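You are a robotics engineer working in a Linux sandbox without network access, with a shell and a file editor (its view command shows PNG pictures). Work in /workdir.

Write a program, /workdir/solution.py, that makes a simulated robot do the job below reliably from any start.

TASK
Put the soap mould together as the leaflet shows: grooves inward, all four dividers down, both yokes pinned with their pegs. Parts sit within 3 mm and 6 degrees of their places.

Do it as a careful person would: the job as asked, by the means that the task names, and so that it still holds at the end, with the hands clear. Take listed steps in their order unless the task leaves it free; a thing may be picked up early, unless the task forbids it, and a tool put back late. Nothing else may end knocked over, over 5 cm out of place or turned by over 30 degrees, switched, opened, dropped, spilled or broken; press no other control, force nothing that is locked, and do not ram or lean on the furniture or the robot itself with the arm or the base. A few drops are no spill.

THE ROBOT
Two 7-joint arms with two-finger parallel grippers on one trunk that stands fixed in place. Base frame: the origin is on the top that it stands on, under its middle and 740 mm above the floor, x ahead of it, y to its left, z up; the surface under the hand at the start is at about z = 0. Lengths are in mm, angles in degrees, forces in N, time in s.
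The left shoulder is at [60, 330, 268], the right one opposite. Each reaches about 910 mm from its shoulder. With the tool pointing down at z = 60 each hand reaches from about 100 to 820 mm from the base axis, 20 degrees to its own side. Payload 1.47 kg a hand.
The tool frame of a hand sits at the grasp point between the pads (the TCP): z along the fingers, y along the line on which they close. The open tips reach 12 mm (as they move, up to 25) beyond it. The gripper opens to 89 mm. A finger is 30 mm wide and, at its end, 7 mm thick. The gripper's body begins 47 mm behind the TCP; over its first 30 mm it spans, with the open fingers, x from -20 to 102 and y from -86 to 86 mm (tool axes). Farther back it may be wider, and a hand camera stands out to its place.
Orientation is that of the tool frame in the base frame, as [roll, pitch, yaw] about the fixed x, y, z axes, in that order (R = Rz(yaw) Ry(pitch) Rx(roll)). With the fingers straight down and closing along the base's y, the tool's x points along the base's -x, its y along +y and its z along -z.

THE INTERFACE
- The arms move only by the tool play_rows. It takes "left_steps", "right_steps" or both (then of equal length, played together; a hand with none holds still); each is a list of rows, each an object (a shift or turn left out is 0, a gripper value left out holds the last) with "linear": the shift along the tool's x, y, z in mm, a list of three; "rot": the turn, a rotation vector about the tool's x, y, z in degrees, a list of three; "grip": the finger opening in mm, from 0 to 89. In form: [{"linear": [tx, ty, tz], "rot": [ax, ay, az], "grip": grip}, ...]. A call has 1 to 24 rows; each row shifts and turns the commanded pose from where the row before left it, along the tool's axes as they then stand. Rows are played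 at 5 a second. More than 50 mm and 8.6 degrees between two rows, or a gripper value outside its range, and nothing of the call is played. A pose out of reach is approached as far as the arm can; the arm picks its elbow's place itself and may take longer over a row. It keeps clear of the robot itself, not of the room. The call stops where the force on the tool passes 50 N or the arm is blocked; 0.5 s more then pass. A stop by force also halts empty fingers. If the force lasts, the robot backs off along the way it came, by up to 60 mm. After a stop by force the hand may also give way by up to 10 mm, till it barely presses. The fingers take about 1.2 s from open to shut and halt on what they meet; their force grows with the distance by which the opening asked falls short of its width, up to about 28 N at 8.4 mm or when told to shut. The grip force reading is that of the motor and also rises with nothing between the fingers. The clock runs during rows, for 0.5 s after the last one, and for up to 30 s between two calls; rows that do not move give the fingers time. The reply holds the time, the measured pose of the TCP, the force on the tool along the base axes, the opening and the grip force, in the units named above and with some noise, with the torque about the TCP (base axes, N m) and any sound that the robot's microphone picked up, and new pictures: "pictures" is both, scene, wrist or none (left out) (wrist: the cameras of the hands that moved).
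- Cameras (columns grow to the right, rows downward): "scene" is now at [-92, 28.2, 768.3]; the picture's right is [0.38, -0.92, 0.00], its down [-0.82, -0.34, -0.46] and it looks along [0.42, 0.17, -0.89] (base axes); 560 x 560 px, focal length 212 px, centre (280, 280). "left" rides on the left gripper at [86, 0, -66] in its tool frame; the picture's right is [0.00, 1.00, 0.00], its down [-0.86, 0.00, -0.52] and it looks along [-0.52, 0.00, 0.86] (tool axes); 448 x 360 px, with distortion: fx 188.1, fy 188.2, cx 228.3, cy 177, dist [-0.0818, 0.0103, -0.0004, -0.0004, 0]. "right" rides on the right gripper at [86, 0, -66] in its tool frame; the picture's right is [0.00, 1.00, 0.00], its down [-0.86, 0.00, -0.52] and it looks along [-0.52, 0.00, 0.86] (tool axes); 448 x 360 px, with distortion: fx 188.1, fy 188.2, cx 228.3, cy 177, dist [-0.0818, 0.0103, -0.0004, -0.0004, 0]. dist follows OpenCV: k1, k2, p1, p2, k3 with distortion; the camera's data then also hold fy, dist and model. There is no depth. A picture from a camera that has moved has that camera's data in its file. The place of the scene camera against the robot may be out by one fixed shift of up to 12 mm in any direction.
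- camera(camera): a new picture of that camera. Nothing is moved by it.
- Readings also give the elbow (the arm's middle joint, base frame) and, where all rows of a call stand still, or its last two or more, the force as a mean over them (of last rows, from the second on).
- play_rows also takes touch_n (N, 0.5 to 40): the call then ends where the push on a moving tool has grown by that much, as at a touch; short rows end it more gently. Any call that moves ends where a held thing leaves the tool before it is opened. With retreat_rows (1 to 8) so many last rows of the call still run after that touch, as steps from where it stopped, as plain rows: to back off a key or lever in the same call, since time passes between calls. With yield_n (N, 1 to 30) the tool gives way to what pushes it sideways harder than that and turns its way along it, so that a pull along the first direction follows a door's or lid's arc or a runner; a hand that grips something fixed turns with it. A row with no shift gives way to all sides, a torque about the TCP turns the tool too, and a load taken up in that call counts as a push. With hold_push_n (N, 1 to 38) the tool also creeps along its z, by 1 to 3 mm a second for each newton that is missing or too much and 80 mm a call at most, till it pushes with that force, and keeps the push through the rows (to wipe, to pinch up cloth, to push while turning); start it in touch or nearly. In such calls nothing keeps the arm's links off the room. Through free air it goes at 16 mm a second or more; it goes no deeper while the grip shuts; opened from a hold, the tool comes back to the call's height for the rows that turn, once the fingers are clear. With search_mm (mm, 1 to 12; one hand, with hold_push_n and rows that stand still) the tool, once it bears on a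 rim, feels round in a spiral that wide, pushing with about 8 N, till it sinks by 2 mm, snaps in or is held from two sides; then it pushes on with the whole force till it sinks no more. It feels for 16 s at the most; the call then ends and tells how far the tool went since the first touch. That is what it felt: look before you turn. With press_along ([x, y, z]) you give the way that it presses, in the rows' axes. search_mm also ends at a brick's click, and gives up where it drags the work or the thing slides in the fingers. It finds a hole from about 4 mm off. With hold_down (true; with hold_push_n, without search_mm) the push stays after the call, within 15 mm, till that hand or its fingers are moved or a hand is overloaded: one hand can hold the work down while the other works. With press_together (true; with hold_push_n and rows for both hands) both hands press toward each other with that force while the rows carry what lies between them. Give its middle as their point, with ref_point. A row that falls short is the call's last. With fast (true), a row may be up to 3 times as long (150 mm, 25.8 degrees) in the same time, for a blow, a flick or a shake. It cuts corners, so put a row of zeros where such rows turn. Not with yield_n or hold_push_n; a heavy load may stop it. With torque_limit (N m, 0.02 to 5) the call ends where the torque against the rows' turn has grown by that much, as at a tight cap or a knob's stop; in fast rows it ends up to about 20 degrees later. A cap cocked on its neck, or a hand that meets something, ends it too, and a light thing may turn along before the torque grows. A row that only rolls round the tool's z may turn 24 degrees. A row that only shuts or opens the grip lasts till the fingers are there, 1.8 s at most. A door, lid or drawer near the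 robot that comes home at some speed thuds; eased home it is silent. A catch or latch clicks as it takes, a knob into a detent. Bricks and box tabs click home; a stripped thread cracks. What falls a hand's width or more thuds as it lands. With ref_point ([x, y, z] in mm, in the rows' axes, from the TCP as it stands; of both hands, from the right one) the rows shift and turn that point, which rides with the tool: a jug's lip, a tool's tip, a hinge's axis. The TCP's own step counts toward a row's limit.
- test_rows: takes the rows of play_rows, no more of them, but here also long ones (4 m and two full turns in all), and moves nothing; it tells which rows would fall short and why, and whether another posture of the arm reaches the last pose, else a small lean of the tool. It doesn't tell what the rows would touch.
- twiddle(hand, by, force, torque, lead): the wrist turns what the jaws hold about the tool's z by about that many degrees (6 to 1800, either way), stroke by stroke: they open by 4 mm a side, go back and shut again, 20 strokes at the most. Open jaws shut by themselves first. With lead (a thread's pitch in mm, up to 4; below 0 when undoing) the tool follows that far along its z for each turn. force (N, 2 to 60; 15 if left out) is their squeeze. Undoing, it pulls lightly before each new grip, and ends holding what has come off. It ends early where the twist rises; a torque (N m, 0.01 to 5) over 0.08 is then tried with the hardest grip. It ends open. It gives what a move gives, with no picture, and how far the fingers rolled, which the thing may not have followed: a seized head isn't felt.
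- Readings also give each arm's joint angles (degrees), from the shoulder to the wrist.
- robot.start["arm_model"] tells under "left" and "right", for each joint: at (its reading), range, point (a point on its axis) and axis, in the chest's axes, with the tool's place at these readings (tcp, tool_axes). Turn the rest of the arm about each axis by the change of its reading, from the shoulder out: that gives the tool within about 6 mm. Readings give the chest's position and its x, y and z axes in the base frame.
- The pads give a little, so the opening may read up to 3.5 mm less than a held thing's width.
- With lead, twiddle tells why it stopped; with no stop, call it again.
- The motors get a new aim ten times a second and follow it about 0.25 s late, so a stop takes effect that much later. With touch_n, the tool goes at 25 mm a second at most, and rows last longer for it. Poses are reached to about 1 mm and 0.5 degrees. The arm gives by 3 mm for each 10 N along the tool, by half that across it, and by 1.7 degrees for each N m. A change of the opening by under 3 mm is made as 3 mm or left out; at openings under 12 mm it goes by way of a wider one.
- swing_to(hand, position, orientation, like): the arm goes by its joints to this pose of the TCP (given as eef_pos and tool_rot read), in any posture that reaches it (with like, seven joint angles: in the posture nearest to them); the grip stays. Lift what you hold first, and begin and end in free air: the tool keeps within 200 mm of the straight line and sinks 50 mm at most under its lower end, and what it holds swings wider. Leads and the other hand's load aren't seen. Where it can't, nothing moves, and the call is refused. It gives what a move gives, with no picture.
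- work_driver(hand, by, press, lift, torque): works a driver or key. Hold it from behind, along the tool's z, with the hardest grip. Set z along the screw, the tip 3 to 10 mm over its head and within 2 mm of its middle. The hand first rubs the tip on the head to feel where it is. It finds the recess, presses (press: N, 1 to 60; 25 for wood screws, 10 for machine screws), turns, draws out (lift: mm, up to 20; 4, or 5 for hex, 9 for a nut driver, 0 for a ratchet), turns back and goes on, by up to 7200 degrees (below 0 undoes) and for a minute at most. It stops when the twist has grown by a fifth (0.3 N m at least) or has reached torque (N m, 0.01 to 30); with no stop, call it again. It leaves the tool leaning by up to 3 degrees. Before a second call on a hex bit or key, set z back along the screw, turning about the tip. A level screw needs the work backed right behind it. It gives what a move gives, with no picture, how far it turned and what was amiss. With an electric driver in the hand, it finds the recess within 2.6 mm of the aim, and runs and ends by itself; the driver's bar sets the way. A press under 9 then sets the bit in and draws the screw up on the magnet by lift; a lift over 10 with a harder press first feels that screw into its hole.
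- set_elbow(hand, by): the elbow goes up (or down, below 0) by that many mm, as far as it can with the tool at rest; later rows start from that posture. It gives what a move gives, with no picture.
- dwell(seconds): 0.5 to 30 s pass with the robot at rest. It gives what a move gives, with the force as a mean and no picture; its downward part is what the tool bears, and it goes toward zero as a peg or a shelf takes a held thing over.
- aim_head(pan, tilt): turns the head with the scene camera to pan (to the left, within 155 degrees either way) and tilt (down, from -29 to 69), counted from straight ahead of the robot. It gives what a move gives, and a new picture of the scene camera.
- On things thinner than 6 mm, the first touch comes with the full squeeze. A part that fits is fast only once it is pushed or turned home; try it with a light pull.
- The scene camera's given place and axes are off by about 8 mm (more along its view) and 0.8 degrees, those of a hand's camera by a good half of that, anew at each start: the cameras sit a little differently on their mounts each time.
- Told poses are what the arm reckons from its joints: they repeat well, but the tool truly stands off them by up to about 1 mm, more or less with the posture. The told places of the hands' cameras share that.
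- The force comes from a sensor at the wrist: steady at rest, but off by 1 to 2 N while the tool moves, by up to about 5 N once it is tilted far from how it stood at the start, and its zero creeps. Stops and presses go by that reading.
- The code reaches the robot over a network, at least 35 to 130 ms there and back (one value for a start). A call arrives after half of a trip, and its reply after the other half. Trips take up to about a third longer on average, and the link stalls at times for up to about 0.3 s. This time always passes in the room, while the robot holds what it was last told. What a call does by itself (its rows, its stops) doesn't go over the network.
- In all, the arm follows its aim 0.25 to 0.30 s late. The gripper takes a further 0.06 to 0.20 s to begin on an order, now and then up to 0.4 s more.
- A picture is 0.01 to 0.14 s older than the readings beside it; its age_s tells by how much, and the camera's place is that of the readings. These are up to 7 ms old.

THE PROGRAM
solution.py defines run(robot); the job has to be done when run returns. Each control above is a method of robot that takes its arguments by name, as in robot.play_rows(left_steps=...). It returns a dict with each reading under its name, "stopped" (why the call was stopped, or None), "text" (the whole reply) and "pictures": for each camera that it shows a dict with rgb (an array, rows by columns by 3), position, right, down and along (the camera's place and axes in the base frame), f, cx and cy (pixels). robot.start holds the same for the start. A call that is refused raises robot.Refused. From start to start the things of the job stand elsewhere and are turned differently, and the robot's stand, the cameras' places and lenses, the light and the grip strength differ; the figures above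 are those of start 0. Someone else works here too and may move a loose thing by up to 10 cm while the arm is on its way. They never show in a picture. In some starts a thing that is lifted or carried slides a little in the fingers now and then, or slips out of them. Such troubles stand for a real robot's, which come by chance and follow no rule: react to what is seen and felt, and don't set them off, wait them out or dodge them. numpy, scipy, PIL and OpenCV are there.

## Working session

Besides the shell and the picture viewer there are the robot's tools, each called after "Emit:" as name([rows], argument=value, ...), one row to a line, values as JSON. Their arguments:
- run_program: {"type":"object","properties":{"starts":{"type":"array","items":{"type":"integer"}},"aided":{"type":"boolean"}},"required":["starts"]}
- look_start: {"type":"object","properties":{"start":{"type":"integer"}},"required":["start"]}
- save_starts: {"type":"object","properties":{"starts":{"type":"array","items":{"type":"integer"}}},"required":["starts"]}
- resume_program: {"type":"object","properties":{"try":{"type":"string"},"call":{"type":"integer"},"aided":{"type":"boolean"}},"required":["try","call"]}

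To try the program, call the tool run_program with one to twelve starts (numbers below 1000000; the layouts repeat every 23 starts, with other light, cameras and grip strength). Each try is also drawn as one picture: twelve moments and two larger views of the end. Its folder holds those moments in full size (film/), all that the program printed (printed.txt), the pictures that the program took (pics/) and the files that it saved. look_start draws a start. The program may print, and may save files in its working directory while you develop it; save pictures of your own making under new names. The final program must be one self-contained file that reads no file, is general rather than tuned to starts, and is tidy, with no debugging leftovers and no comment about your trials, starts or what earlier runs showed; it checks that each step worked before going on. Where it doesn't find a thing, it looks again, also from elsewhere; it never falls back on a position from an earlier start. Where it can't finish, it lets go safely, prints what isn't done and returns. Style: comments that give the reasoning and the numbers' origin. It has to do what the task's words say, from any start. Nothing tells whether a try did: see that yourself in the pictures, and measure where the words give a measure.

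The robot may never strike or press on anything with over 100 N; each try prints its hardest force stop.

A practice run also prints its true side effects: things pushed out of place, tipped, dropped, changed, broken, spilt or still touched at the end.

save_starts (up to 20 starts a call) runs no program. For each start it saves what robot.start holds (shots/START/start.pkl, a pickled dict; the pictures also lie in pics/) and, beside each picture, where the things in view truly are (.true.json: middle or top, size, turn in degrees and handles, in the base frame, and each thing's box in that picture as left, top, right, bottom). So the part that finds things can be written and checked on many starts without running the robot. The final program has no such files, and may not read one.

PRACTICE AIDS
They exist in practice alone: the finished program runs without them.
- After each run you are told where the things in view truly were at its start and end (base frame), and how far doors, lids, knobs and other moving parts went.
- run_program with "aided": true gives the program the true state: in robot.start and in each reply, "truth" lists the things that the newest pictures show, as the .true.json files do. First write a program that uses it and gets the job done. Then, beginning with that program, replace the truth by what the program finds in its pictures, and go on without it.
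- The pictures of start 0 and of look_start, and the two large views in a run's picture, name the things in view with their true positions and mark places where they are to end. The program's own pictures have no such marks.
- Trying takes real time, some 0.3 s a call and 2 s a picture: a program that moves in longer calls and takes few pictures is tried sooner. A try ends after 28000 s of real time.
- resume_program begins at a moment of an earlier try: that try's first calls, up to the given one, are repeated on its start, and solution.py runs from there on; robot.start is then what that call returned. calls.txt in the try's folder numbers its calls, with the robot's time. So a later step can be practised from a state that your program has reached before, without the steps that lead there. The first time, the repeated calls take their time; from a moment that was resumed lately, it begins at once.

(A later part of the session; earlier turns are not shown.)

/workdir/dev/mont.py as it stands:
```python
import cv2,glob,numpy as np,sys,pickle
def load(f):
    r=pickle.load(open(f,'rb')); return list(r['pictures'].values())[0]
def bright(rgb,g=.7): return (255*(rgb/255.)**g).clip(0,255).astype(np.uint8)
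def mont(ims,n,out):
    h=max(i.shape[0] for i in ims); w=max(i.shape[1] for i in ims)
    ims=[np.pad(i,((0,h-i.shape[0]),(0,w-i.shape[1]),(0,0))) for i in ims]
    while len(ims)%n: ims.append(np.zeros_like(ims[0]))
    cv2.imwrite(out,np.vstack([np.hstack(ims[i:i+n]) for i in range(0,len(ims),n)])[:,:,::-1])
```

```bash
cd /workdir; cat src/65_plan* src/70_debug* dev/x_drop.py
```

```text
# ---------------------------------------------------------------- the job
# What to do next: its cost with all that has to follow, the arm, the tool pose that it turns on, and the deed.
Step = collections.namedtuple('Step', 'cost arm goal do')
NO_STEP = Step(np.inf, None, None, None)
# What the detours cost, in units of strain: standing a part up anew, passing it to the other hand,
# and merely laying it where there is more room.
STAND, PASS, LAY = 20, 30, 60
TIPPY = DIVIDER, PEG                            # these would hardly stay up by themselves


def cheaper(*steps):
    return min(steps, key=lambda step: step.cost)


class Job(Handling):
    def survey(self):
        """Find the table's extent and every part, and calibrate the hand cameras on them."""
        views = self.first_views()
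        self.map_room(views)
        for arm in self.arms:
            # Look out toward the table's end on this side, and back from near the arm's foot.
            end = self.room.high[1] if arm.side > 0 else self.room.low[1]
            for xy in ((330, arm.side * 170), (250, arm.side * max(abs(end) - 220, 380))):
                views += self.look_at(xy, views)
        self.map_room(views)
        dividers = [Body(DIVIDER, slot, IN_HOLDER, self.holder) for slot in SLOTS]
        # The big things come first: they calibrate the cameras, and hide look-alikes of the small ones.
        for things in ([self.base, self.holder], [Body(s, shift(-999), ON_TABLE) for s in (SIDE, SIDE, YOKE, YOKE)],
                       [Body(s, shift(-999), ON_TABLE) for s in (END, END, PEG, PEG)]):
            for body in things:
                self.bodies += family(body, dividers)
                if not self.find(body, views):
                    raise Trouble(f'the {body.shape.name} is not to be found')
            fit(views, self.bodies, self.furniture, (3, 2, 2), calibrate=True)
        self.map_room(views)
        log('room', self.room.low, self.room.high, [a.camera.error for a in self.arms])  #DBG

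    def recover(self, body):
        """Look for a lost thing from all sides."""
        shape, near, views = body.shape, body.middle[:2], []
        for _ in range(4):
            views += self.look_at(near, views, CLOSE_HEIGHT)
        # A part may also be in its place or stuck at any height in it, and a divider back in its slot.
        homes = [(place, IN_MOULD[shape], self.base) for place in self.vacant(shape)]
        homes += [(slot, IN_HOLDER, self.holder) for slot in SLOTS if shape is DIVIDER]
        guesses = [body.T] + [shift(z=z) @ parent.T @ T for T, _, parent in homes if norm((parent.T @ T)[:2, 3] - near) < 30
                              for z in np.arange(0, ENTRY[shape] if parent is self.base else 1, 3)]
        if not self.find(body, views, guesses, near):
            raise Trouble(f'the {shape.name} is not to be found')
        self.just_found = body
        for (T, play, parent), twin in itertools.product(homes, twins(shape)):
            if body.parent is None and apart(shape, parent.T @ T @ twin, body.T) < 3.5:
                body.put(T, play, parent)

    def insertion(self, arm, shape, grasp):
        best = NO_STEP
        for place, twin in itertools.product(self.vacant(shape), twins(shape)) if grasp.seats else ():
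            goal = self.base.T @ place @ twin @ grasp.T
            if goal[2, 2] < 0:
                cost = self.strain(arm, goal, grasp.opening, rise=ENTRY[shape] + 30)
                best = cheaper(best, Step(cost, arm, goal, functools.partial(self.insert, arm, place, twin)))
        return best

    def passing(self, giver, part, held):
        """The best way to hand a part to the other arm, which then has to be able to put it in."""
        taker, best, options = self.other(giver), NO_STEP, []
        for grasp in seating_grasps(part.shape):
            cost = grasp.cost + self.insertion(taker, part.shape, grasp).cost if grasp.cost < 10 else np.inf
            gap = hands_apart(held, grasp) if cost < np.inf else 0
            if gap > 5:
                options.append((cost + 15 * np.exp(-gap / 8), grasp))
        for first, grasp in sorted(options, key=lambda o: o[0])[:4]:
            for T in meetings(held, grasp, giver.side):
                bulk = apply(T, skin(part.shape.bounds))
                if best.cost < first + 2 or bulk[:, 2].min() < 135 or any(b.distance(bulk).min() < 25 for b in self.furniture):
                    continue
                cost = first + self.strain(giver, T @ held.T, held.opening, part, 0) / 2
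                for back in (0, 2 * HOVER):
                    if cost < best.cost:
                        cost += self.strain(taker, T @ grasp.T @ shift(z=-back), grasp.opening, part, 0) / 4
                if cost < best.cost:
                    (a, r), (b, s) = (arm.limbs(arm.posture(T @ g.T)) for arm, g in ((giver, held), (taker, grasp)))
                    if (cdist(a, b) - r[:, None] - s).min() > 30:
                        best = Step(cost, giver, T @ held.T, functools.partial(self.hand_over, giver, grasp, T))
        return best

    def setting(self, arm, part, held, rests, then):
        """The best place to set a part down in one of these rests; `then` gives the cost of going on from there."""
        options, best, things = [], NO_STEP, [b for b in self.resting if b is not part and b.parent is None]
        spots = lattice((170, -440), (460, 441), 40).reshape(-1, 2)
        for rest, yaw in itertools.product(rests, range(0, 360, 30)):
            T = spin(z=yaw) @ rest
            T = shift(*-apply(T, part.shape.bounds.mean(0))[:2]) @ T
            # The hand has to come from above, leaning by 50 degrees at most.
            if (T @ held.T)[2, 2] < -0.64:
                outline = np.unique(np.round(apply(T, skin(part.shape.bounds, 35))[:, :2]), axis=0)
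                space = self.space((spots[:, None] + outline).reshape(-1, 2), things).reshape(len(spots), -1).min(1)
                cost = 15 * np.exp(-space / 25) + ((norm(spots - arm.shoulder[:2]) - 380) / 130) ** 2 + np.abs(spots[:, 1]) / 150
                options += [(c, shift(*xy) @ T) for c, xy, s in zip(cost, spots, space) if s > 15]
        for cost, T in sorted(options, key=lambda o: o[0])[:120]:
            if cost + 3 < best.cost:
                cost += self.strain(arm, T @ held.T, held.opening, part)
            if cost + 3 < best.cost:
                best = cheaper(best, Step(cost + then(T), arm, T @ held.T, functools.partial(self.put_down, arm, T)))
        return best

    def onward(self, arm, part, held, limit):
        """The best thing to do with a part that is held like this; detours dearer than the limit are left out."""
        shape = part.shape

        def taken_anew(T):
            return min((g.cost + self.strain(a, T @ g.T, g.opening, part) + self.insertion(a, shape, g).cost
                        for g in [g for g in seating_grasps(shape) if (T @ g.T)[2, 2] < 0][:6] for a in self.arms))

        standing = twins(shape)[:2 if shape is SIDE else 1]
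        detours = ((STAND + 25 * (shape in TIPPY), lambda: self.setting(arm, part, held, standing, taken_anew)),
                   (PASS + 20 * arm.misses * (arm.load is part), lambda: self.passing(arm, part, held)),
                   (LAY, lambda: self.setting(arm, part, held, all_rests(shape), lambda T: 0)))
        best = self.insertion(arm, shape, held)
        for price, detour in sorted(detours, key=lambda d: d[0]):
            if price + 3 < min(limit, best.cost):
                step = detour()
                best = cheaper(best, step._replace(cost=step.cost + price))
        return best

    def pick(self, parts, grasps, limit):
        """The best choice of part, arm and grasp, counting all that has to follow."""
        best = NO_STEP._replace(cost=limit)
        options = [(grasp, part, arm) for part in parts for grasp in grasps(part) for arm in self.arms]
        for grasp, part, arm in sorted(options, key=lambda o: o[0].cost):
            goal, cost = part.world() @ grasp.T, grasp.cost
            if cost < best.cost and goal[2, 2] < -0.6 and abs(goal[2, 1]) < 0.6:
                cost += self.strain(arm, goal, grasp.opening, part)
                then = self.onward(arm, part, grasp, best.cost - cost) if cost < best.cost else NO_STEP
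                best = cheaper(best, Step(cost + then.cost, arm, goal, functools.partial(self.take, arm, part, grasp, [then.goal])))
        return best

    def plan(self, shape):
        self.strains.clear()
        for arm in self.arms:
            if arm.load:
                # A miss may have turned the part in the fingers, so it is taken anew;
                # but what would hardly stay up by itself gets a second try first.
                tries = 2 if shape in TIPPY else 1
                held = arm.grasp._replace(T=inv(arm.load.in_hand), seats=arm.grasp.seats and arm.misses < tries)
                return self.onward(arm, arm.load, held, np.inf)
        parts = self.loose(shape)
        # A part that has fallen, or is caught in the mould, may be in the way of the others, so it goes first.
        fallen = [part for part in parts if abs(part.world()[2, 2]) < 0.95 or part.middle[2] > shape.size[2] / 2 + 6]
        seating = lambda part: seating_grasps(shape)
        any_way = lambda part: seating(part) + lifting_grasps(part, self.resting)
        for group, grasps, limit in ((fallen, any_way, LAY), (parts, seating, STAND), (parts, any_way, np.inf)):
            step = self.pick(group, grasps, limit)
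            if step.do:
                break
        return step

    def assemble(self):
        """Go on, one deed at a time, from however things stand. With no mishap it takes 25 of them."""
        setbacks = collections.Counter()        # for each number of places still vacant
        for _ in range(90):
            save(self)  #DBG
            lost = [b for b in self.bodies if b.lost]
            due = [shape for shape in STEPS if self.vacant(shape)]
            if lost:
                self.recover(lost[0])
            elif due:
                clock = time.time()  #DBG
                step = self.plan(due[0])
                log('plan', due[0].name, float(step.cost), step.do and (step.arm.name, step.do.func.__name__, step.goal[:3, 3], step.goal[:3, 2], yaw_of(step.goal)), '%.0fs' % (time.time() - clock))  #DBG
                if not step.do:
                    raise Trouble(f'no arm can get at the {due[0].name}')
                try:
                    step.do()
                except Trouble as trouble:
                    log('TROUBLE', trouble)  #DBG
                    left = sum(len(self.vacant(shape)) for shape in due)
                    setbacks[left] += 1
                    if setbacks[left] > 12:
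                        raise
                    print(f'Trying again: {trouble}.')
                    step.arm.grudges.append(step.goal)
                self.just_found = None
            else:
                views = []
                for x in END_X:
                    views += self.look_at(apply(self.base.T, (x / 2, 0, 0))[:2], views, CLOSE_HEIGHT)
                # The yokes hide the end blocks, but could not be pinned without them.
                self.inspect(views, [b for shape in STEPS if shape is not END for b in self.mounted(shape)])
                if not any(b.lost for b in self.bodies):
                    return
        raise Trouble('too many tries have failed')

    def give_up(self):
        """Put down what is held, where there is room or else right where it is, and take the hands away."""
        self.strains.clear()
        for arm in self.arms:
            with contextlib.suppress(Trouble):
                if arm.load:
                    held = arm.grasp._replace(T=inv(arm.load.in_hand))
                    step = self.setting(arm, arm.load, held, all_rests(arm.load.shape), lambda T: 0)
                    step.do and step.do()
            with contextlib.suppress(Trouble):
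                if arm.load:
                    arm.lift(-arm.aim[2, 3], 5, touch_n=4)
                    self.let_go(arm)
            arm.lift(max(0, CARRY_HEIGHT - arm.aim[2, 3]))


def run(robot):
    job = Job(robot)
    try:
        restore(job) or (  #DBG
        job.survey()
        )  #DBG
        job.assemble()
        print('The mould is put together.')
    except (Trouble, robot.Refused) as trouble:
        log('GIVE UP', trouble)  #DBG
        job.give_up()
        missing = [f'{len(job.vacant(shape))} x {shape.name}' for shape in STEPS if job.vacant(shape)]
        print(f'Not finished: {trouble}. Not in place: {", ".join(missing) or "nothing that could be seen"}.')
    finally:  #DBG
        dump()  #DBG


import pickle, time  #DBG
np.set_printoptions(precision=2, suppress=True, linewidth=200)  #DBG
KEPT = []; VERBOSE = False  #DBG
def log(*a):  #DBG
    open('log.txt', 'a').write(' '.join('%.2f' % x if isinstance(x, float) else str(x) for x in a) + '\n')  #DBG
def keep(view, traces):  #DBG
    im = cv2.resize((255 * (view.rgb / 255.) ** .7).astype(np.uint8), None, fx=2, fy=2, interpolation=cv2.INTER_CUBIC)  #DBG
    for e in traces:  #DBG
        r, q = e.residual()  #DBG
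        for p, sp, rr, w in zip(view.pixels(q), e.span, r, e.weight):  #DBG
            c = (0, 200, 255) if w < .1 else (0, 255, 0) if abs(rr) < .7 else (255, 0, 0)  #DBG
            a, b = (((p + k * sp + .5) * 2 - .5) * 16 for k in (-.12, .12))  #DBG
            cv2.line(im, tuple(a.astype(int).tolist()), tuple(b.astype(int).tolist()), c, 1, cv2.LINE_AA, 4)  #DBG
    KEPT.append(0)  #DBG
    cv2.imwrite('k%03d.jpg' % len(KEPT), im[:, :, ::-1]); return 'k%03d' % len(KEPT)  #DBG
LOOKS = []  #DBG
_look = Arm.look  #DBG
def look(self):  #DBG
    t = self.readings['time']; v = _look(self); p = dict(self.readings['pictures'][self.name], tool=v.tool)  #DBG
    LOOKS.append((p, self.name, self.opening, self.camera.error.copy(), self.camera.table_hue.copy(), self.readings.get('truth'), t))  #DBG
    return v  #DBG
Arm.look = look  #DBG
def dump():  #DBG
    pickle.dump(LOOKS, open('looks.pkl', 'wb'))  #DBG
RESUME = None  #DBG
def _ids(job):  #DBG
    d = {k: v for k, v in globals().items() if isinstance(v, (Shape, type))}  #DBG
    d.update(robot=job.arms[0].robot, ON_TABLE=ON_TABLE)  #DBG
    return d  #DBG
def save(job):  #DBG
    ids = {id(v): k for k, v in _ids(job).items()}  #DBG
    t = job.arms[0].readings['time']  #DBG
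    for k in ('pictures', 'truth'): job.arms[0].readings.pop(k, None)  #DBG
    with open('s%06.1f.pkl' % t, 'wb') as f:  #DBG
        p = pickle.Pickler(f); p.persistent_id = lambda o: ids.get(id(o)); p.dump(job.__dict__)  #DBG
    log('@%.1f' % t)  #DBG
def restore(job):  #DBG
    if not RESUME: return False  #DBG
    start = dict(job.arms[0].readings)  #DBG
    p = pickle.Unpickler(open(RESUME, 'rb')); p.persistent_load = _ids(job).get; job.__dict__.update(p.load())  #DBG
    job.arms[0].readings.update(start)  #DBG
    return True  #DBG
_take = Handling.take; _insert = Handling.insert; _survey = Job.survey; DROPS = {}; RNG = [None]
def survey(self):
    _survey(self); r = RNG[0] = np.random.default_rng(SEED + int(self.base.T[0, 3] * 7 + self.base.T[1, 3]) % 1000)
    for k in r.choice(12, NDROP, replace=False): DROPS[int(k)] = 'lift' if r.random() < .65 else 'way'
    log('DROPS', DROPS)
Job.survey = survey
def drop(arm, mode):
    r = RNG[0]; a = r.uniform(0, 2 * np.pi); t = r.uniform(0, 10)
    log('DROP', mode, arm.load.shape.name, arm.aim[:3, 3])
    arm.move(arm.aim @ spin(t * np.cos(a), t * np.sin(a)))
    arm.robot.play_rows(**{arm.name + '_steps': [{'grip': float(min(89, arm.grasp.width + 14))}]}); arm.robot.dwell(seconds=.6)
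    arm.grip(0)
def count(self): return sum(len(self.mounted(s)) for s in STEPS)
def take(self, arm, part, grasp, later):
    _take(self, arm, part, grasp, later)
    if DROPS.get(count(self)) == 'lift':
        del DROPS[count(self)]; arm.lift(RNG[0].uniform(0, 40)); drop(arm, 'lift')
def insert(self, arm, place, twin):
    if DROPS.get(count(self)) == 'way':
        del DROPS[count(self)]; T = arm.aim.copy(); f = RNG[0].uniform(.2, .9)
        T[:3, 3] += f * ((self.base.T @ place)[:3, 3] - T[:3, 3]); T[2, 3] = CARRY_HEIGHT
        with contextlib.suppress(Trouble): self.travel(arm, T)
        drop(arm, 'way')
    _insert(self, arm, place, twin)
Handling.take, Handling.insert = take, insert
SEED, NDROP = 1, 8
_assemble = Job.assemble
def assemble(self):
    import copy
    while True:
        try: return _assemble(self)
        except Trouble as t:
            due = [s for s in STEPS if self.vacant(s)]; log('FAILED', t)
            if not due or due[0] in (SIDE, END) or self.base.lost or self.holder.lost: raise
            shape = due[0]; self.give_up()
            P = self.loose(shape); part = ([p for p in P if p.lost] or sorted(P, key=lambda p: abs(p.world()[2, 2])))[0]
            if part.lost: self.bodies.remove(part)
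            else: part.shape = globals().setdefault('SPARE' + shape.name, copy.copy(shape))
            place = self.vacant(shape)[0]
            for s in (shape, PEG) if shape is YOKE else (shape,): STEPS[s] = [p for p in STEPS[s] if norm(p[:2, 3] - place[:2, 3]) > 1]
Job.assemble = assemble
def count(self): return 12 - sum(len(self.vacant(s)) for s in STEPS)
```

```bash
cd /workdir; cat dev/dr.sh dev/lg.sh dev/resume.sh dev/tru.py dev/last.py dev/kk.py dev/t_rec.py; ls runs | grep 027; bash dev/dr.sh 027 | cut -c1-200
```

```text
#!/bin/bash
# one line per drop: dr.sh NNN
for d in /workdir/runs/$1_start*; do echo "== $(basename $d)"; bash /workdir/dev/lg.sh $(basename $d) | awk '/^room/{r=1} !r{next} /^@/{t=$1}
/^DROP /{if(s)print s; s=t" "$2" "$3":"; next}
/slipped/&&!d[t]++&&index(s,t)==1{next}
/^find/{for(i=2;i<5;i++) if($i~/^-?[01]\.[0-9][0-9]$/){s=s" "substr($2,1,1)$i;break}}
/^plan/&&s{match($0,/'"'"'(take|insert|hand_over|put_down|drag)'"'"'/); s=s" "substr($0,RSTART+1,1)}
/^TROUBLE|^FAILED|^GIVE/{if(!s)s=t; x=$0; sub(/TROUBLE (the )?/,"",x); s=s" <"substr(x,1,42)">"}
/^ placed/&&s{print s; s=""} END{if(s)print s}'; done
#!/bin/bash
# compact log
sed -e 's/array(//g; s/np.float64(//g; s/stopped in row/row/; s/  */ /g; s/\[ /[/g' /workdir/runs/$1/log.txt
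#!/bin/bash
# resume.sh run time : build a solution that resumes at a saved state; prints the call number
cd /workdir; cat src/*.py > solution.py
f=$(printf "/workdir/runs/%s/s%06.1f.pkl" $1 $2); echo "RESUME = '$f'" >> solution.py
[ -n "$3" ] && cat $3 >> solution.py
awk -v t=$2 '$2+0<=t+0.25{c=$0} END{print c}' runs/$1/calls.txt; ls $f
python dev/lint.py
import sys,pickle
L=pickle.load(open('/workdir/runs/%s/looks.pkl'%sys.argv[1],'rb'));t0,t1=map(float,sys.argv[2:4]);seen=[]
for p,h,o,e,hue,tr,tm in L:
    new=[(x['name'].split()[-1],x['centre'],x['yaw'],x['tilt'],x['foot_top_z']) for x in tr or []]
    new=[n for n in new if n not in seen];seen+=new
    if t0<=tm<=t1 and new: print('%.0f'%tm,h[0],' | '.join('%s %d,%d,%d y%d t%d z%d'%(n,*c,y,t,f[0]) for n,c,y,t,f in new))
# last.py RUN t0 n [x y z]: montage of n looks from time t0 on, cropped round a point
exec(open("t_9.py").read().split("if __name__")[0])
ims=[]
for a in sys.argv[1:]:
    run,t0,n,*xyz=a.split(':');V=[v for v in views_of(run) if v.time>=float(t0)][:int(n)]
    for v in V:
        im=cv2.resize(bright(v.rgb),None,fx=2,fy=2,interpolation=cv2.INTER_CUBIC)
        uv=np.clip(v.project(np.array(xyz,float))*2,150,(746,570)).astype(int)
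        ims.append(im[uv[1]-150:uv[1]+150,uv[0]-150:uv[0]+150])
mont(ims,4,'a.png')
import sys,cv2
from mont import mont
# kk.py cols x0,y0,x1,y1 run:k ...
n=int(sys.argv[1]);x0,y0,x1,y1=map(int,sys.argv[2].split(','))
mont([cv2.imread('../runs/%s/k%03d.jpg'%(a.split(':')[0],int(a.split(':')[1])))[y0:y1,x0:x1,::-1] for a in sys.argv[3:]],n,'a.png')
exec(open("t_find.py").read().split("def one")[0])
class Out(Exception): pass
def cases(runs):
    C=[]
    for run in runs:
        txt=open('../runs/%s/log.txt'%run).read().split('\n@')[1:]
        for a,b in zip(txt,txt[1:]):
            if 'slipped' in a: C.append((run,float(b.split()[0])))
    return C
def one(c):
    run,t=c;j=state('../runs/%s/s%06.1f.pkl'%c);V=[v for v in views_of(run) if v.time>t+.1][:4];V0=list(V)
    for v in V: v.camera=[a for a in j.arms if a.name==v.hand][0].camera
    b=[b for b in j.bodies if b.lost][0];M=[];t0=time.time()
    def look_at(*a):
        if not V: raise Out
        return [V.pop(0)]
    j.look_at=look_at;globals()['log']=lambda *a:M.append(a[2])
    try: j.recover(b)
    except (Out,Trouble): pass
    T=[x for v in V0 for x in v.truth if SH.get(x['name']) is b.shape and all(norm(o.middle-x['centre'])>9 for o in j.resting if o is not b)]
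    tr=min(T,key=lambda x:norm(x['centre']-b.middle)) if T else None
    s='%s %.0f %s %.2f err %s tilt %.0f/%s %.0fs'%(run[2:],t,b.shape.name,M[0],tr and round(norm(tr['centre']-b.middle)),np.degrees(np.arccos(b.world()[2,2].clip(-1,1))),tr and tr['tilt'],time.time()-t0)
    if PLAN and M[0]>MATCH:
        t0=time.time();b.lost=False;j.strains.clear();st=j.pick([b],lambda p:seating_grasps(p.shape)+lifting_grasps(p,j.resting),np.inf);s+=' plan %.0f %.0fs'%(st.cost,time.time()-t0)
    return s
PLAN=os.environ.get('PLAN')
if __name__=='__main__':
  from multiprocessing import Pool
  cv2.setNumThreads(0)
  C=[(a.split(':')[0],float(a.split(':')[1])) for a in sys.argv[1:] if ':' in a]+cases([a for a in sys.argv[1:] if ':' not in a])
  for s in Pool(2).imap(one,C): print(s,flush=True)
027_start12
027_start14
027_start15
027_start16
027_start17
027_start2
027_start21
027_start3
027_start4
027_start5
027_start6
027_start8
== 027_start12
@57.8 <grooved side does not stand as it did> t i
@112.6 way grooved: g0.85 t i
@228.9 way grooved: g0.79 t h i
@355.5 lift end: e0.79 t h i
@522.1 way end: e0.66 p <FAILED no arm can get at the end block> <GIVE UP no arm can get at the end block>
== 027_start14
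@162.4 way grooved: g0.87 t p t h i
@335.6 lift end: e0.89 t i
@450.1 way end: e0.90 t h i
@584.5 lift divider: d0.66 t h i
@803.6 way divider: d0.56 d0.70 t i
@923.1 lift divider: d0.96 t h i
@1219.1 lift yoke: y0.94 t h i
@1368.6 lift yoke: y0.91 t p t h i
== 027_start15
@62.9 lift grooved: g0.75 t i
@317.3 way end: e0.70 t i
@421.3 way divider: d0.35 d0.33 d0.31 d0.29 d0.35 d0.28 d0.43 t i
@927.0 <divider did not go down> i
@969.7 <FAILED no arm can get at the divider> t i
@994.6 way yoke: y0.90 t h i
@1138.8 <yoke does not stand as it did> t i
@1167.3 way yoke: y0.89 t h i
@1350.8 way peg: p0.38 p0.40 p0.43 t i
@1526.7 <FAILED no arm can get at the peg>
== 027_start16
@113.9 <grooved side did not go down> p t i
@242.2 way grooved: g0.52 g0.84 t h i
@407.9 lift end: e0.84 t i
@503.5 lift end: e0.86 t p t h i
@748.5 way divider: d0.93 t h i
@1040.8 way divider: d0.25 d0.28 d0.48 t <divider does not show where it was> d0.51 d0.53 t i <divider did not go down> i <divider did not go down> p <something is in the way of the divider> p <someth
@1561.5 way yoke: y0.84 t i
@1774.4 lift peg: p0.72 t i
@2072.2 way peg: p0.61 p0.64 t h i
== 027_start17
@65.4 <left arm was stopped on its way: stopped (> t
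@100.8 lift grooved: g0.85 t i
@218.2 lift grooved: g0.88 t <left arm was stopped on its way: stopped (> t h i
@400.0 <end block does not show where it was> e0.83 t h i
@514.3 way end: e0.79 t h i
@736.1 <divider has slipped out of the fingers> d0.87 t i
@831.0 lift divider: d0.96 t h i
@963.6 <divider does not show where it was> d0.89 t i
@1104.8 lift yoke: y0.91 t h i
@1271.2 lift yoke: y0.92 t h i
@1459.6 way peg: p0.67 t i
@1719.9 way peg: p0.35 p0.40 p0.41 p0.43 p <FAILED no arm can get at the peg>
== 027_start2
@105.0 way grooved: g0.94 t h i
 g0.58 g0.67 t i <grooved side did not go down> p t i <grooved side did not go down> p t <grooved side does not stand as it did> t <grooved side does not stand as it did> t <grooved side does not stan
@535.5 <mould does not show where it was> m0.80 i
@625.7 way end: e0.92 t <end block does not stand as it did> t h i <end block did not go down> p t i <end block did not go down> p t i <end block did not go down> p t i <end block did not go down> p t
== 027_start21
@140.6 lift grooved: g0.89 t h i
@328.4 way end: e0.82 t i <end block did not go down> p t i <end block did not go down> p t i <end block did not go down> p t i <end block did not go down> p t i <end block did not go down> p t i <end
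== 027_start3
@247.5 lift end: e0.83 t <end block does not stand as it did> t h <end block was not handed over: its hole is> p <FAILED no arm can get at the end block> <GIVE UP no arm can get at the end block>
== 027_start4
@138.6 lift grooved: g0.88 t h i <grooved side did not go down> p t i <grooved side did not go down> p t i <grooved side did not go down> p t i <grooved side did not go down> p <right arm was stopped 
 g0.76 t i <grooved side did not go down> p t <grooved side does not stand as it did> t i <grooved side did not go down> p t i <grooved side did not go down> <FAILED the grooved side did not go down> 
== 027_start5
@106.9 lift grooved: g0.86 t h i
@388.4 lift end: e0.77 t h i
@538.0 lift divider: d0.62 t h i <divider did not go down> i
@769.4 lift divider: d0.83 t i
@1029.2 lift yoke: y0.85 t i
@1114.8 lift yoke: y0.89 t h i
@1232.8 lift peg: p0.59 p0.60 t h i
@1464.2 way peg: p0.63 t h i
== 027_start6
@82.7 lift grooved: g0.91 t <fingers did not get hold of the grooved si> g0.90 t <fingers did not get hold of the grooved si> g0.90 t h i
@356.8 lift grooved: g0.76 t i <mould does not show where it was> m0.77 i
@509.7 way end: e0.85 t i <end block did not go down> p t i <end block did not go down> p t i <end block did not go down> p t i <end block did not go down> p t i <end block did not go down> p t i <end
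== 027_start8
@62.6 lift grooved: g0.78 t h i <grooved side did not go down> p t i <grooved side did not go down> p t i <grooved side did not go down> p t i <grooved side did not go down> p t i <grooved side did no
@687.2 lift grooved: g0.82 t h i <grooved side did not go down> p t <grooved side does not stand as it did> t i <grooved side did not go down> p t i <grooved side did not go down> p <right arm was sto
@1176.5 way end: e0.88 t p t i <end block did not go down> p t i <end block did not go down> p t i <end block did not go down> p t i <end block did not go down> p t i <end block did not go down> p t i
```

```bash
cd /workdir; bash dev/lg.sh 027_start6 | awk '/^room/{r=1} r' | sed -n 1,125p | cut -c1-170; cd dev; python tru.py 027_start6 0 600 | cut -c1-250
```

```text
room [-74. -708.] [760. 738.] [[1.88, -2.51, 5.26, 0.37, -0.57, 0.03]), [0.52, 2.37, -3.92, -0.6 , 0.37, 0.1 ])]
DROPS {2: 'way', 7: 'lift', 10: 'lift', 0: 'lift', 8: 'lift', 6: 'lift', 1: 'lift', 5: 'lift'}
@82.7
plan grooved side 2.83 ('right', 'take', [241.02, -322.25, 67.74]), [-0.08, -0.25, -0.97]), 72.17901307851724)) 1s
check grooved side 0.89 [0.5 0.01 -0.1 -0. -0. -0.04]
 k001
grip 16.00 [-0.6 -0.4 -0.5] [0.34 0.02 0.58 0.01 -0.01 -0.03]
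DROP lift grooved side [241.46 -322.42 139.17]
TROUBLE the grooved side has slipped out of the fingers
@140.0
find grooved side 0.91 [257.28 -341.27 11.29] 79.39 [0.03 0.98 0.19] 4
@158.5
plan grooved side 42.41 ('right', 'take', [274.64, -408.19, 31.63]), [0.23, 0.22, -0.95]), 81.91128860822408)) 22s
check grooved side 0.93 [0.44 -0.2 -0.11 -0. 0.01 -0.01]
 k002
take grooved side it fell short of its aim [-5.67 0.7 29.65 0.01 0.25 0.07]
TROUBLE the fingers did not get hold of the grooved side
@192.9
find grooved side 0.90 [257.08 -341.08 11.19] 79.41 [0.03 0.98 0.19] 4
@214.6
plan grooved side 41.13 ('right', 'take', [274.37, -407.97, 32.03]), [0.23, 0.22, -0.95]), -98.06777908072709)) 14s
check grooved side 0.89 [0.28 0.11 -0. 0.02 -0. -0.01]
 k003
take grooved side it fell short of its aim [-7.44 1.56 38.82 -0.08 0.08 -0.01]
TROUBLE the fingers did not get hold of the grooved side
@238.8
find grooved side 0.90 [257.21 -340.95 11.21] 79.41 [0.03 0.98 0.19] 4
@259.4
plan grooved side 46.10 ('right', 'take', [287.23, -341.84, 32.05]), [0.13, -0.29, -0.95]), -103.77291666941217)) 30s
check grooved side 0.91 [-0.32 0.01 -0.04 0. 0. -0.01]
 k004
feel row 13 (r [1.67 0.72 -4.82 0.11 -0.06 0.09] 4.99
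grip 65.90 [-0.7 0.1 0.2] [-0.13 0.42 0.18 0.16 0.13 0.14]
@295.9
plan grooved side 37.02 ('right', 'hand_over', [297.38, -31.49, 282.16]), [-0.14, 0.7 , -0.7 ]), 10.767716476832891)) 5s
over 0.54 [0.55 -0.07 1.08 0.42 -0.21 -0.04] None k005
grip 16.00 [-1.4 0. 0.8] [-0.28 -0.09 0.36 0.02 0.19 -0.07]
 handed [-0.9 -0.3 0.6] 16.00
@325.2
plan grooved side 0.27 ('left', 'insert', [233.82, 83.76, 75.61]), [-0., -0., -1.]), 80.8292066526806)) 0s
 regard 0.32 [0.24 -0.05 -2. 0.25 0.03 -0.33]
 base 0.84 [0.48 -1.61 -0.1 ]
 k006
 regard 0.37 [0.21 -0.04 -2.2 0.32 0.08 -0.43]
 base 0.55 [-0.07 0.49 0.01]
 k007
 down False [-0.1 0.1 0.6] -0.19
 k008
 placed grooved side 0.65 [-0.11 45.5 11.04] [0.02 -0.02 -0.12] height 0.87
@356.8
plan grooved side 7.89 ('left', 'take', [217.09, 398.95, 67.68]), [-0.01, -0.26, -0.97]), 88.3066076436944)) 1s
check grooved side 0.80 [-0.02 -0.09 0.09 0. -0. -0.02]
 k009
grip 16.00 [-0.5 -0.3 0.8] [-0.29 0.19 0.24 -0.1 -0.2 -0.23]
DROP lift grooved side [217.09 398.91 166.43]
TROUBLE the grooved side has slipped out of the fingers
@379.6
find grooved side 0.76 [215.75 369.12 0.07] 88.15 [-0. 0. 1.] 4
@395.7
plan grooved side 7.83 ('left', 'take', [217.07, 410.04, 67.95]), [-0.01, -0.26, -0.97]), -91.85046246135344)) 1s
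check grooved side 0.86 [-0.29 0.98 0.01 -0. 0. 0.07]
 k010
grip 16.00 [-0.6 0.1 0.7] [-0.63 0.07 0.28 0.12 0.17 -0.27]
@414.6
plan grooved side 3.33 ('left', 'insert', [141.18, 64.41, 78.75]), [-0.04, -0.25, -0.97]), -98.91485483907447)) 0s
 regard 0.67 [0.03 0.29 -0.58 -0.29 -0.15 -0.06]
 base 0.47 [-0.23 0.68 0.03]
TROUBLE the mould does not show where it was
@420.9
find mould base 0.77 [178.9 18.32 -0.29] -98.94 [0. -0. 1.] 4
@448.7
plan grooved side 10.61 ('left', 'insert', [140.96, 65.95, 79.34]), [-0.05, -0.26, -0.97]), -98.79591189806378)) 0s
 regard 0.66 [0.02 0.31 -0.55 -0.25 -0.14 -0.11]
 base 0.45 [0.89 -0.45 0.08]
 k011
 regard 0.71 [-0. 0.26 -0.04 -0.18 -0.07 -0.11]
 base 0.29 [0.49 -0.56 -0.08]
 k012
 down False [-0.3 0.1 0.2] 0.25
 k013
 placed grooved side 0.94 [-0.26 -45.93 11.05] [0.02 -0.01 0.01] height 0.74
@484.4
plan end block 0.80 ('right', 'take', [418.8 , 167.22, 57.35]), [0., 0., -1.]), 129.34026823854398)) 0s
check end block 0.95 [-0.67 0.13 -0.01 -0. -0. 0.26]
 k014
grip 18.10 [-0.4 -0.2 0. ] [0.25 0.07 0.15 0.07 -0.05 0. ]
@509.7
plan end block 0.66 ('right', 'insert', [164.94, -81.78, 77.29]), [-0., -0., -1.]), -9.32885510102756)) 0s
DROP way end block [292.17 43.33 215. ]
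TROUBLE the end block has slipped out of the fingers
@518.9
find end block 0.85 [342.83 4.02 -0.14] -165.74 [-0. 0. 1.] 4
@552.0
plan end block 0.84 ('right', 'take', [342.82, 4.03, 57.18]), [0., -0., -1.]), 14.258049320216738)) 1s
check end block 0.89 [-0.6 0.25 -0.01 -0. 0. -0.06]
 k015
grip 18.10 [-0.4 0.1 0.2] [-0.08 -0.26 0.04 -0.05 0.19 -0. ]
@568.8
plan end block 0.76 ('right', 'insert', [165.18, -81.82, 77.18]), [0., -0., -1.]), 170.67122435175915)) 0s
 regard 0.58 [-0.06 0.28 -0.02 -0.35 -0.17 0.05]
 base 0.74 [-0.12 0.79 -0.07]
 k016
 regard 0.62 [-0.05 0.18 0.04 -0.46 -0.18 0. ]
 base 0.49 [0.34 0.48 -0.1 ]
 k017
 push 6.80
TROUBLE the end block did not go down
@597.8
plan end block 22.50 ('right', 'put_down', [370.64, -0.37, 57.31]), [-0. , 0.01, -1. ]), -150.0112708779428)) 2s
put [-0.34 0.87 4.69 -0.19 0.01 -0.19] [-0.2 0. 0. ]
@612.5
plan end block 0.96 ('left', 'take', [370. , 0. , 57.32]), [-0., -0., -1.]), 29.999999999999986)) 0s
check end block 0.82 [-2.02 -2.55 0.01 -0. 0. -1.17]
 k018
grip 18.10 [0.2 -0.1 0.3] [-0.6 -0.36 -0.19 0.06 -0.1 0.07]
@633.7
plan end block 0.89 ('left', 'insert', [199.64, 124.7 , 76.93]), [-0., 0., -1.]), 170.57153840866616)) 0s
 regard 0.42 [0.1 -0.16 -0.37 0.13 0.14 -0.23]
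 base 0.64 [0.82 -1.2 0.12]
 k019
 regard 0.50 [0.17 -0.04 -0.13 0.21 0.18 0.13]
 base 0.42 [-0.12 -0.19 -0. ]
 k020
 push 0.40
 down row 15 (l [0.3 -0.3 0. ] 11.15
8 l base 176,14,10 y-99 t0 z0 | side 215,358,33 y88 t0 z0 | block 154,283,28 y-29 t0 z0 | yoke 406,315,15 y-101 t0 z0 | peg 90,-216,25 y-9 t0 z0 | side 241,-324,33 y-108 t0 z0 | block 418,167,28 y40 t0 z0 | yoke 307,422,15 y146 t0 z0 | peg 369,-109,2
146 r side 289,-347,18 y-100 t79 z0 | divider 387,-261,42 y-91 t0 z4
314 l side 297,-20,271 y23 t44 z216 | divider 383,-364,42 y-92 t4 z4
333 l side 221,9,142 y81 t0 z109
338 l side 222,7,64 y81 t0 z31
357 l base 179,18,10 y-99 t0 z0 | side 224,11,44 y81 t0 z11
386 l side 215,369,33 y88 t0 z0
421 l side 134,24,143 y81 t0 z110
435 r side 492,172,356 y160 t15 z290
461 l side 134,26,144 y81 t0 z110
465 l side 134,26,65 y81 t0 z32
484 l base 181,21,10 y-99 t0 z0 | side 136,29,44 y81 t0 z11 | side 226,14,44 y81 t0 z11
524 r block 343,4,28 y104 t0 z0
575 r block 164,-81,149 y-100 t1 z120
577 r block 164,-81,118 y-100 t0 z89
```

```bash
cd /workdir/dev; python kk.py 2 0,0,896,720 027_start6:13 027_start6:16 027_start6:17 027_start6:20; grep -n "short" ../runs/027_start6/calls.txt | head -5 | cut -c1-500
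```

```text
(no output)
```

View /workdir/dev/a.png

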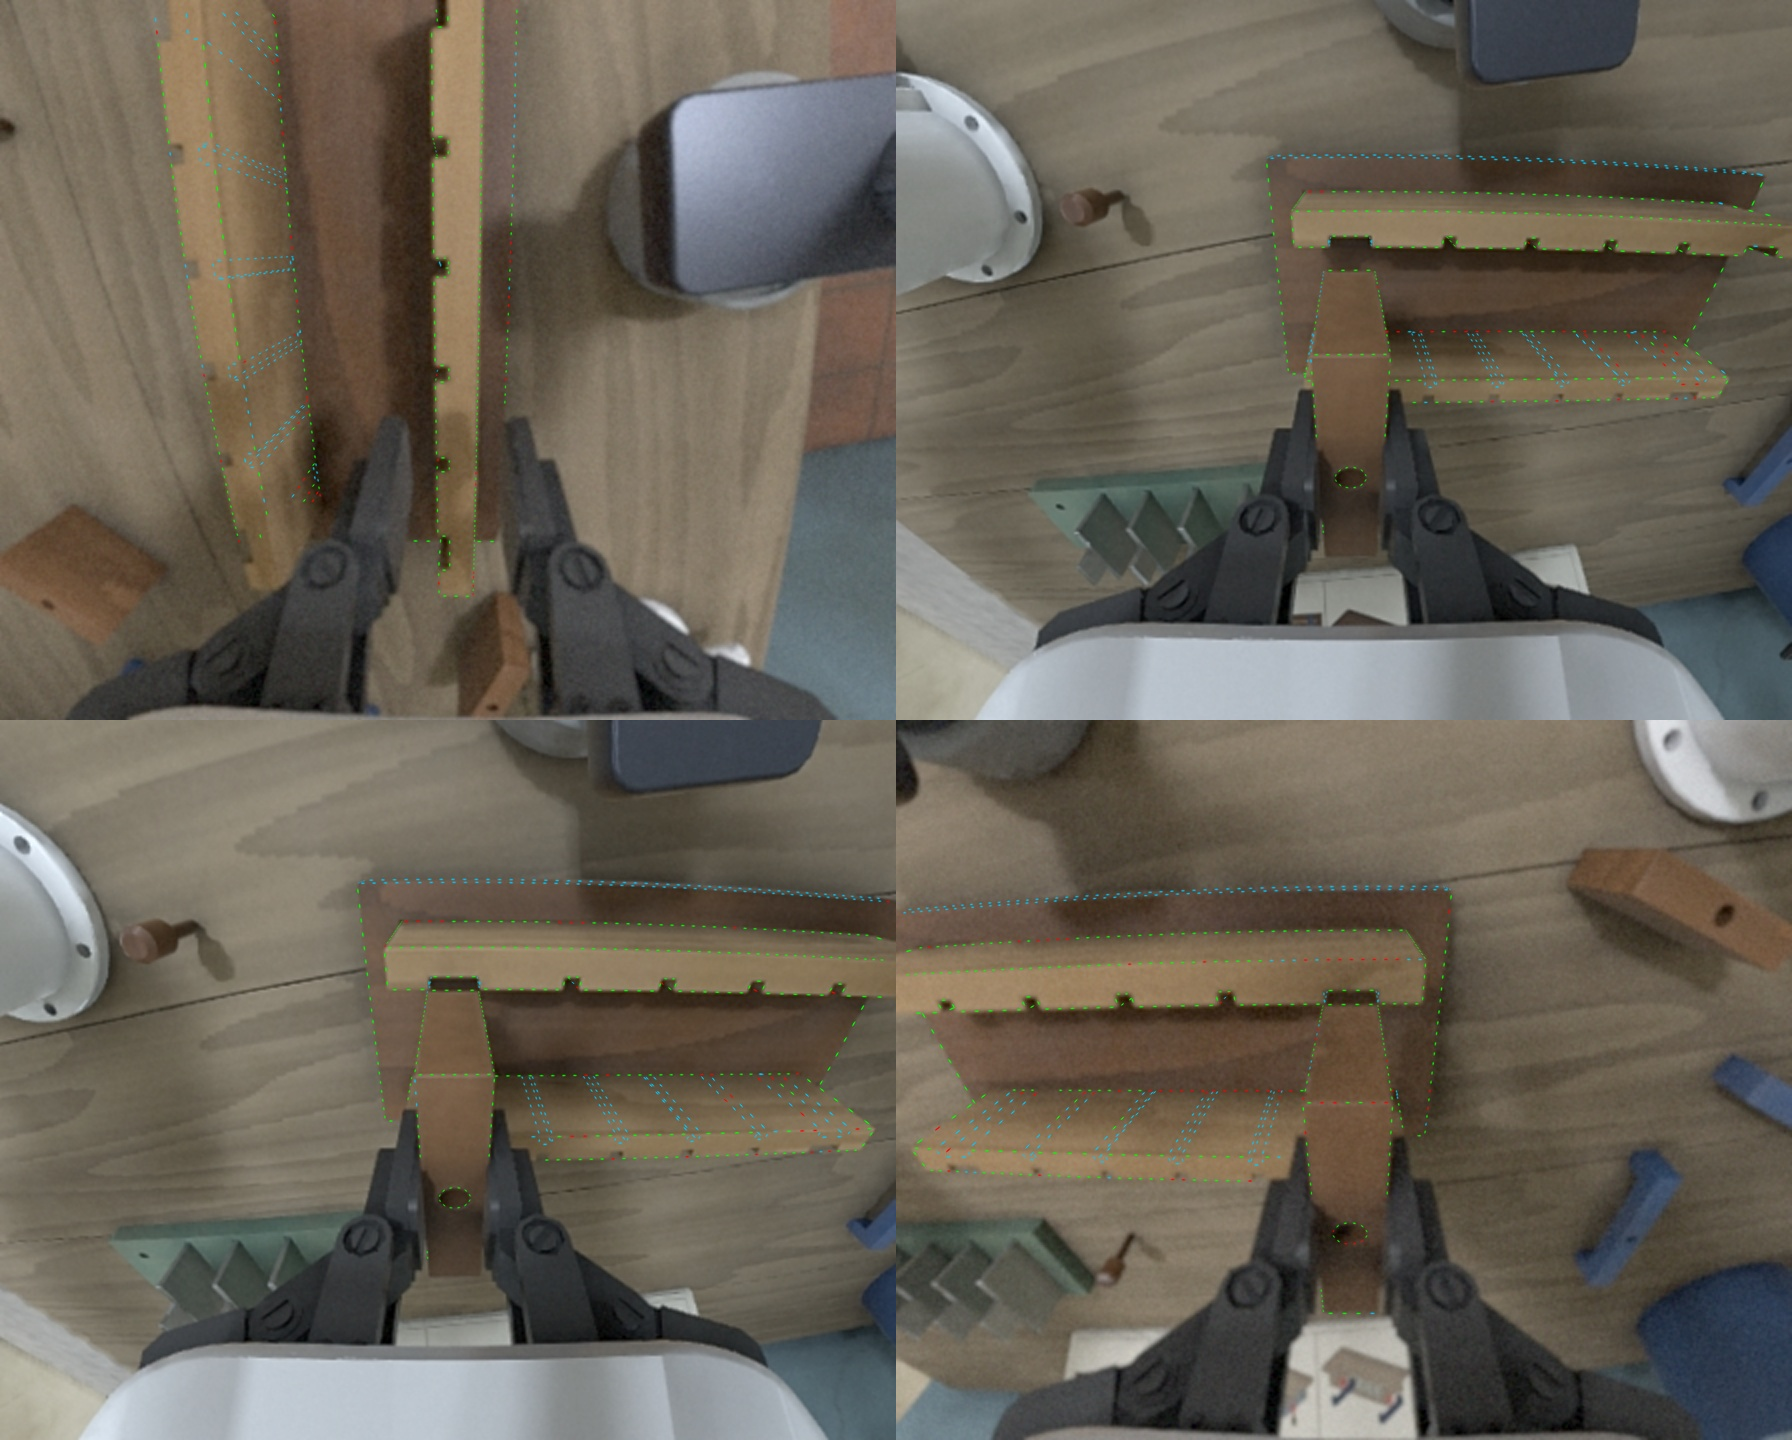

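```bash
cd /workdir; bash dev/lg.sh 027_start8 | awk '/^room/{r=1} r' | sed -n 1,75p | cut -c1-170; cd dev; python tru.py 027_start8 10 330 | cut -c1-200
```

```text
room [-80. -606.] [760. 834.] [[4.09, -0.67, 1.78, 0.37, -0.1 , -0.07]), [2.3 , 0.65, -9.38, 0.02, 0.18, 0.21])]
DROPS {2: 'way', 7: 'lift', 10: 'lift', 0: 'lift', 8: 'lift', 6: 'lift', 1: 'lift', 5: 'lift'}
@62.6
plan grooved side 0.45 ('left', 'take', [283.78, -199.95, 65.27]), [0., -0., -1.]), -89.31859435612411)) 0s
check grooved side 0.91 [0.66 1.36 0.05 0. -0. 0.09]
 k001
grip 16.10 [0.1 -0.5 0.4] [-0.14 -0.58 -0.07 -0.01 -0.07 0.03]
DROP lift grooved side [284.44 -198.62 137.41]
TROUBLE the grooved side has slipped out of the fingers
@120.2
find grooved side 0.78 [194.21 -191.64 7.99] 83.67 [-0. 1. 0.] 4
@155.0
plan grooved side 40.44 ('left', 'take', [233.36, -138.13, 20.1 ]), [0., -0., -1.]), 83.66615532846362)) 28s
check grooved side 0.85 [0.89 1.01 0.1 -0.01 -0. -0. ]
 k002
feel row 14 (l [0.16 -0.42 -6.49 0.02 0. 0.04] 4.99
grip 66.00 [0.1 -1. 0.4] [-0.04 -0.02 -1.09 0.03 0.1 -0.06]
@192.3
plan grooved side 31.91 ('left', 'hand_over', [372.98, -73.19, 273.32]), [0.17, -0.66, -0.73]), 14.251122386816897)) 4s
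over 0.64 [-0.27 0.02 -2.37 -0.02 -0.17 -0.19] None k003
grip 16.10 [-0.8 0.3 0.4] [-0.11 -0.44 -0.14 0.07 -0.05 -0.1 ]
 handed [-0.1 0. 0. ] 16.10
@221.4
plan grooved side 0.09 ('right', 'insert', [344.67, 73. , 76.7 ]), [-0., 0., -1.]), 1.1446150309309824)) 0s
 regard 0.19 [-0.08 0.13 -2.78 -0.14 -0.04 -0.07]
 base 0.92 [0.65 -0.14 0.09]
 k004
 regard 0.23 [-0.02 0.2 -3.7 -0.22 -0.01 -0.02]
 base 0.62 [0.21 -0.24 0.01]
 k005
 down False [0.5 -0.3 1. ] 3.08
TROUBLE the grooved side did not go down
@254.2
plan grooved side 24.18 ('right', 'put_down', [270.68, -154.09, 66.87]), [-0., 0., -1.]), -119.99351159382564)) 4s
put [-0.08 0.59 -5.07 -0.03 -0.04 -0.01] [-0.4 0.2 0.2]
@271.7
plan grooved side 0.38 ('left', 'take', [290. , -120. , 64.84]), [-0., -0., -1.]), 59.999999999999986)) 1s
check grooved side 0.79 [0.03 0.21 -0.03 -0. -0. 0.06]
 k006
grip 16.10 [0. -0.5 0.2] [-0.1 0.23 -0.15 0.14 0.05 -0.07]
@297.0
plan grooved side 0.14 ('left', 'insert', [306.19, 71.93, 76.33]), [-0., 0., -1.]), -178.76456143827954)) 0s
 regard 0.56 [0.02 -0.14 0.49 0.15 0.04 -0.13]
 base 0.85 [-1.62 1.19 -0.12]
 k007
 regard 0.56 [0.01 -0.16 0.89 0.17 0.01 -0.15]
 base 0.61 [0.01 0.44 0.05]
 k008
 in 4 [0.5 0.49 0.71] [-0.12 0.16 0.05] [0.7 -0.42 4.5 -0.09 0.77 0.1 ]
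TROUBLE the grooved side did not go down
@324.7
plan grooved side 24.32 ('left', 'put_down', [289.73, -119.72, 63.78]), [0., 0., -1.]), 60.13275349328235)) 1s
put [0.37 -0.68 -0.18 -0.15 0.17 -0.23] [0. -0.8 0.8]
@344.4
plan grooved side 0.44 ('right', 'take', [290. , -120. , 64.84]), [-0., -0., -1.]), 59.999999999999986)) 0s
check grooved side 0.77 [-0.07 -1.11 -0.02 -0. 0. -0.32]
 k009
grip 16.10 [-0.5 0.2 0.3] [0.06 -0.14 0.62 -0.08 0.05 -0.18]
@367.6
plan grooved side 0.10 ('right', 'insert', [305.01, 73.37, 77.11]), [0., 0., -1.]), -178.83520784041795)) 0s
 regard 0.52 [0.01 0.07 0.16 -0.15 0.03 0.08]
 base 0.87 [1.35 -1.68 0.1 ]
 k010
 regard 0.50 [0.03 0.09 0.54 -0.13 0.01 0.05]
 base 0.60 [-0.48 0.11 0.02]
 k011
 in 5 [2.2 4.04 10.3 ] [0.23 0.18 -0.06] [-0.49 0.13 6.38 0.03 0.36 -0.24]
TROUBLE the grooved side did not go down
@393.6
plan grooved side 24.02 ('right', 'put_down', [290.14, -120.22, 64.91]), [-0., -0., -1.]), 59.95336317263214)) 1s
put [-0.24 0.22 -0.51 -0.1 0.25 0.05] [0. 1. 0.1]
@410.4
plan grooved side 0.53 ('left', 'take', [290. , -120. , 64.84]), [-0., -0., -1.]), 59.999999999999986)) 1s
check grooved side 0.78 [0.39 1.34 -0.04 -0. -0. -0.01]
 k012
132 r side 227,-195,8 y-96 t90 z0
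210 r side 319,-96,265 y-166 t133 z237
231 r side 305,73,147 y1 t180 z113
235 r side 305,73,65 y1 t180 z32
288 l side 290,-119,33 y-120 t180 z0
305 l side 304,71,146 y1 t180 z112
310 l side 302,72,65 y1 t180 z32
```

```bash
cd /workdir; bash dev/lg.sh 027_start4 | awk '/^@138/{r=1} r' | sed -n 1,45p | cut -c1-170; cd dev; python tru.py 027_start4 130 330 | cut -c1-200; sed -n 60,64p ../runs/027_start4/calls.txt | cut -c1-300
```

```text
@138.6
plan grooved side 14.13 ('right', 'take', [189.65, -372.7 , 68.87]), [-0.06, 0.5 , -0.87]), -83.60045202134319)) 2s
check grooved side 0.83 [0.18 0.7 -0.08 0. -0. -0.06]
 k005
grip 16.10 [-0.4 0.7 0.7] [-0.47 -0.29 0.67 0.19 0.1 0.2 ]
DROP lift grooved side [189.77 -371.81 168.79]
TROUBLE the grooved side has slipped out of the fingers
@163.8
find grooved side 0.88 [258.19 -321.61 22.98] 98.49 [-0.03 -0.99 -0.17] 4
@180.9
plan grooved side 44.88 ('right', 'take', [213.18, -260.9 , 32.78]), [0.22, -0.47, -0.85]), 93.24996081922868)) 8s
check grooved side 0.85 [0.53 -0.21 0.06 -0.03 0. -0.05]
 k006
feel row 13 (r [1.63 -0.13 -5.21 -0.11 -0.01 -0.1 ] 4.99
grip 66.00 [-1.1 0.6 -0.2] [0.03 -0.33 -0.31 -0.11 -0.01 -0.1 ]
@216.9
plan grooved side 30.73 ('right', 'hand_over', [351.4 , -30.72, 284.31]), [0.08, 0.72, -0.69]), -7.025024513628142)) 2s
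over 0.50 [1.9 -5.83 -0.96 -0.42 -0.27 0.49] None k007
grip 16.10 [0.5 0.4 0.9] [-0.52 0.78 0.51 0.31 -0.02 -0.15]
 handed [0.2 0.2 1. ] 16.10
@244.8
plan grooved side 0.22 ('left', 'insert', [196. , 11.96, 76.11]), [-0., -0., -1.]), -93.33258464024865)) 0s
 regard 0.47 [-0.03 -0.21 0.86 0.24 0.01 -0.06]
 base 0.90 [0.88 0.53 0.08]
 k008
 regard 0.48 [-0.02 -0.22 2.26 0.24 0.04 0. ]
 base 0.60 [0. 0.04 0.06]
 k009
 in 5 [-1.09 -0.26 1.7 ] [0.12 0.07 -0.03] [0.73 0.55 4.2 0.13 0.6 -0.02]
TROUBLE the grooved side did not go down
@275.9
plan grooved side 27.30 ('left', 'put_down', [289.89, 319.23, 63.47]), [0.01, -0. , -1. ]), -60.00304078084156)) 1s
put [0.31 0.47 -3.27 -0.01 0.04 0. ] [0.7 0.3 0.7]
@292.0
plan grooved side 1.18 ('left', 'take', [290. , 320. , 64.84]), [0., -0., -1.]), 119.99999999999997)) 0s
check grooved side 0.81 [1.55 -2.71 -0.06 0. -0. -0.1 ]
 k010
grip 16.10 [0.7 0.2 0.7] [-0.42 -0.14 -0.27 0.08 0.05 0.09]
@309.9
plan grooved side 0.37 ('left', 'insert', [196.86, 13.26, 75. ]), [0., 0., -1.]), 86.8194730860884)) 0s
 regard 0.50 [0.01 0.16 -2.27 -0.2 0.03 0.09]
 base 0.93 [0.28 0.9 -0.42]
 k011
 regard 0.53 [0. 0.03 -0.48 -0.11 0.03 0.07]
 base 0.57 [0.42 -0.04 0.01]
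139 l base 243,11,10 y-93 t0 z0 | side 288,8,44 y-93 t0 z11
170 r side 226,-326,18 y-82 t80 z0
233 l side 306,9,253 y152 t136 z184
254 l side 197,10,149 y-93 t179 z113
259 l side 196,11,69 y-93 t179 z34
301 l base 243,12,10 y-94 t0 z0 | side 288,9,44 y-94 t0 z11 | side 291,318,33 y-60 t180 z0
314 l side 198,14,144 y-93 t180 z110
319 l side 198,16,67 y-94 t180 z34
60 133.9 s play_rows
61 135.8 s play_rows
62 137.0 s play_rows
63 138.6 s play_rows
64 138.7 s camera
```

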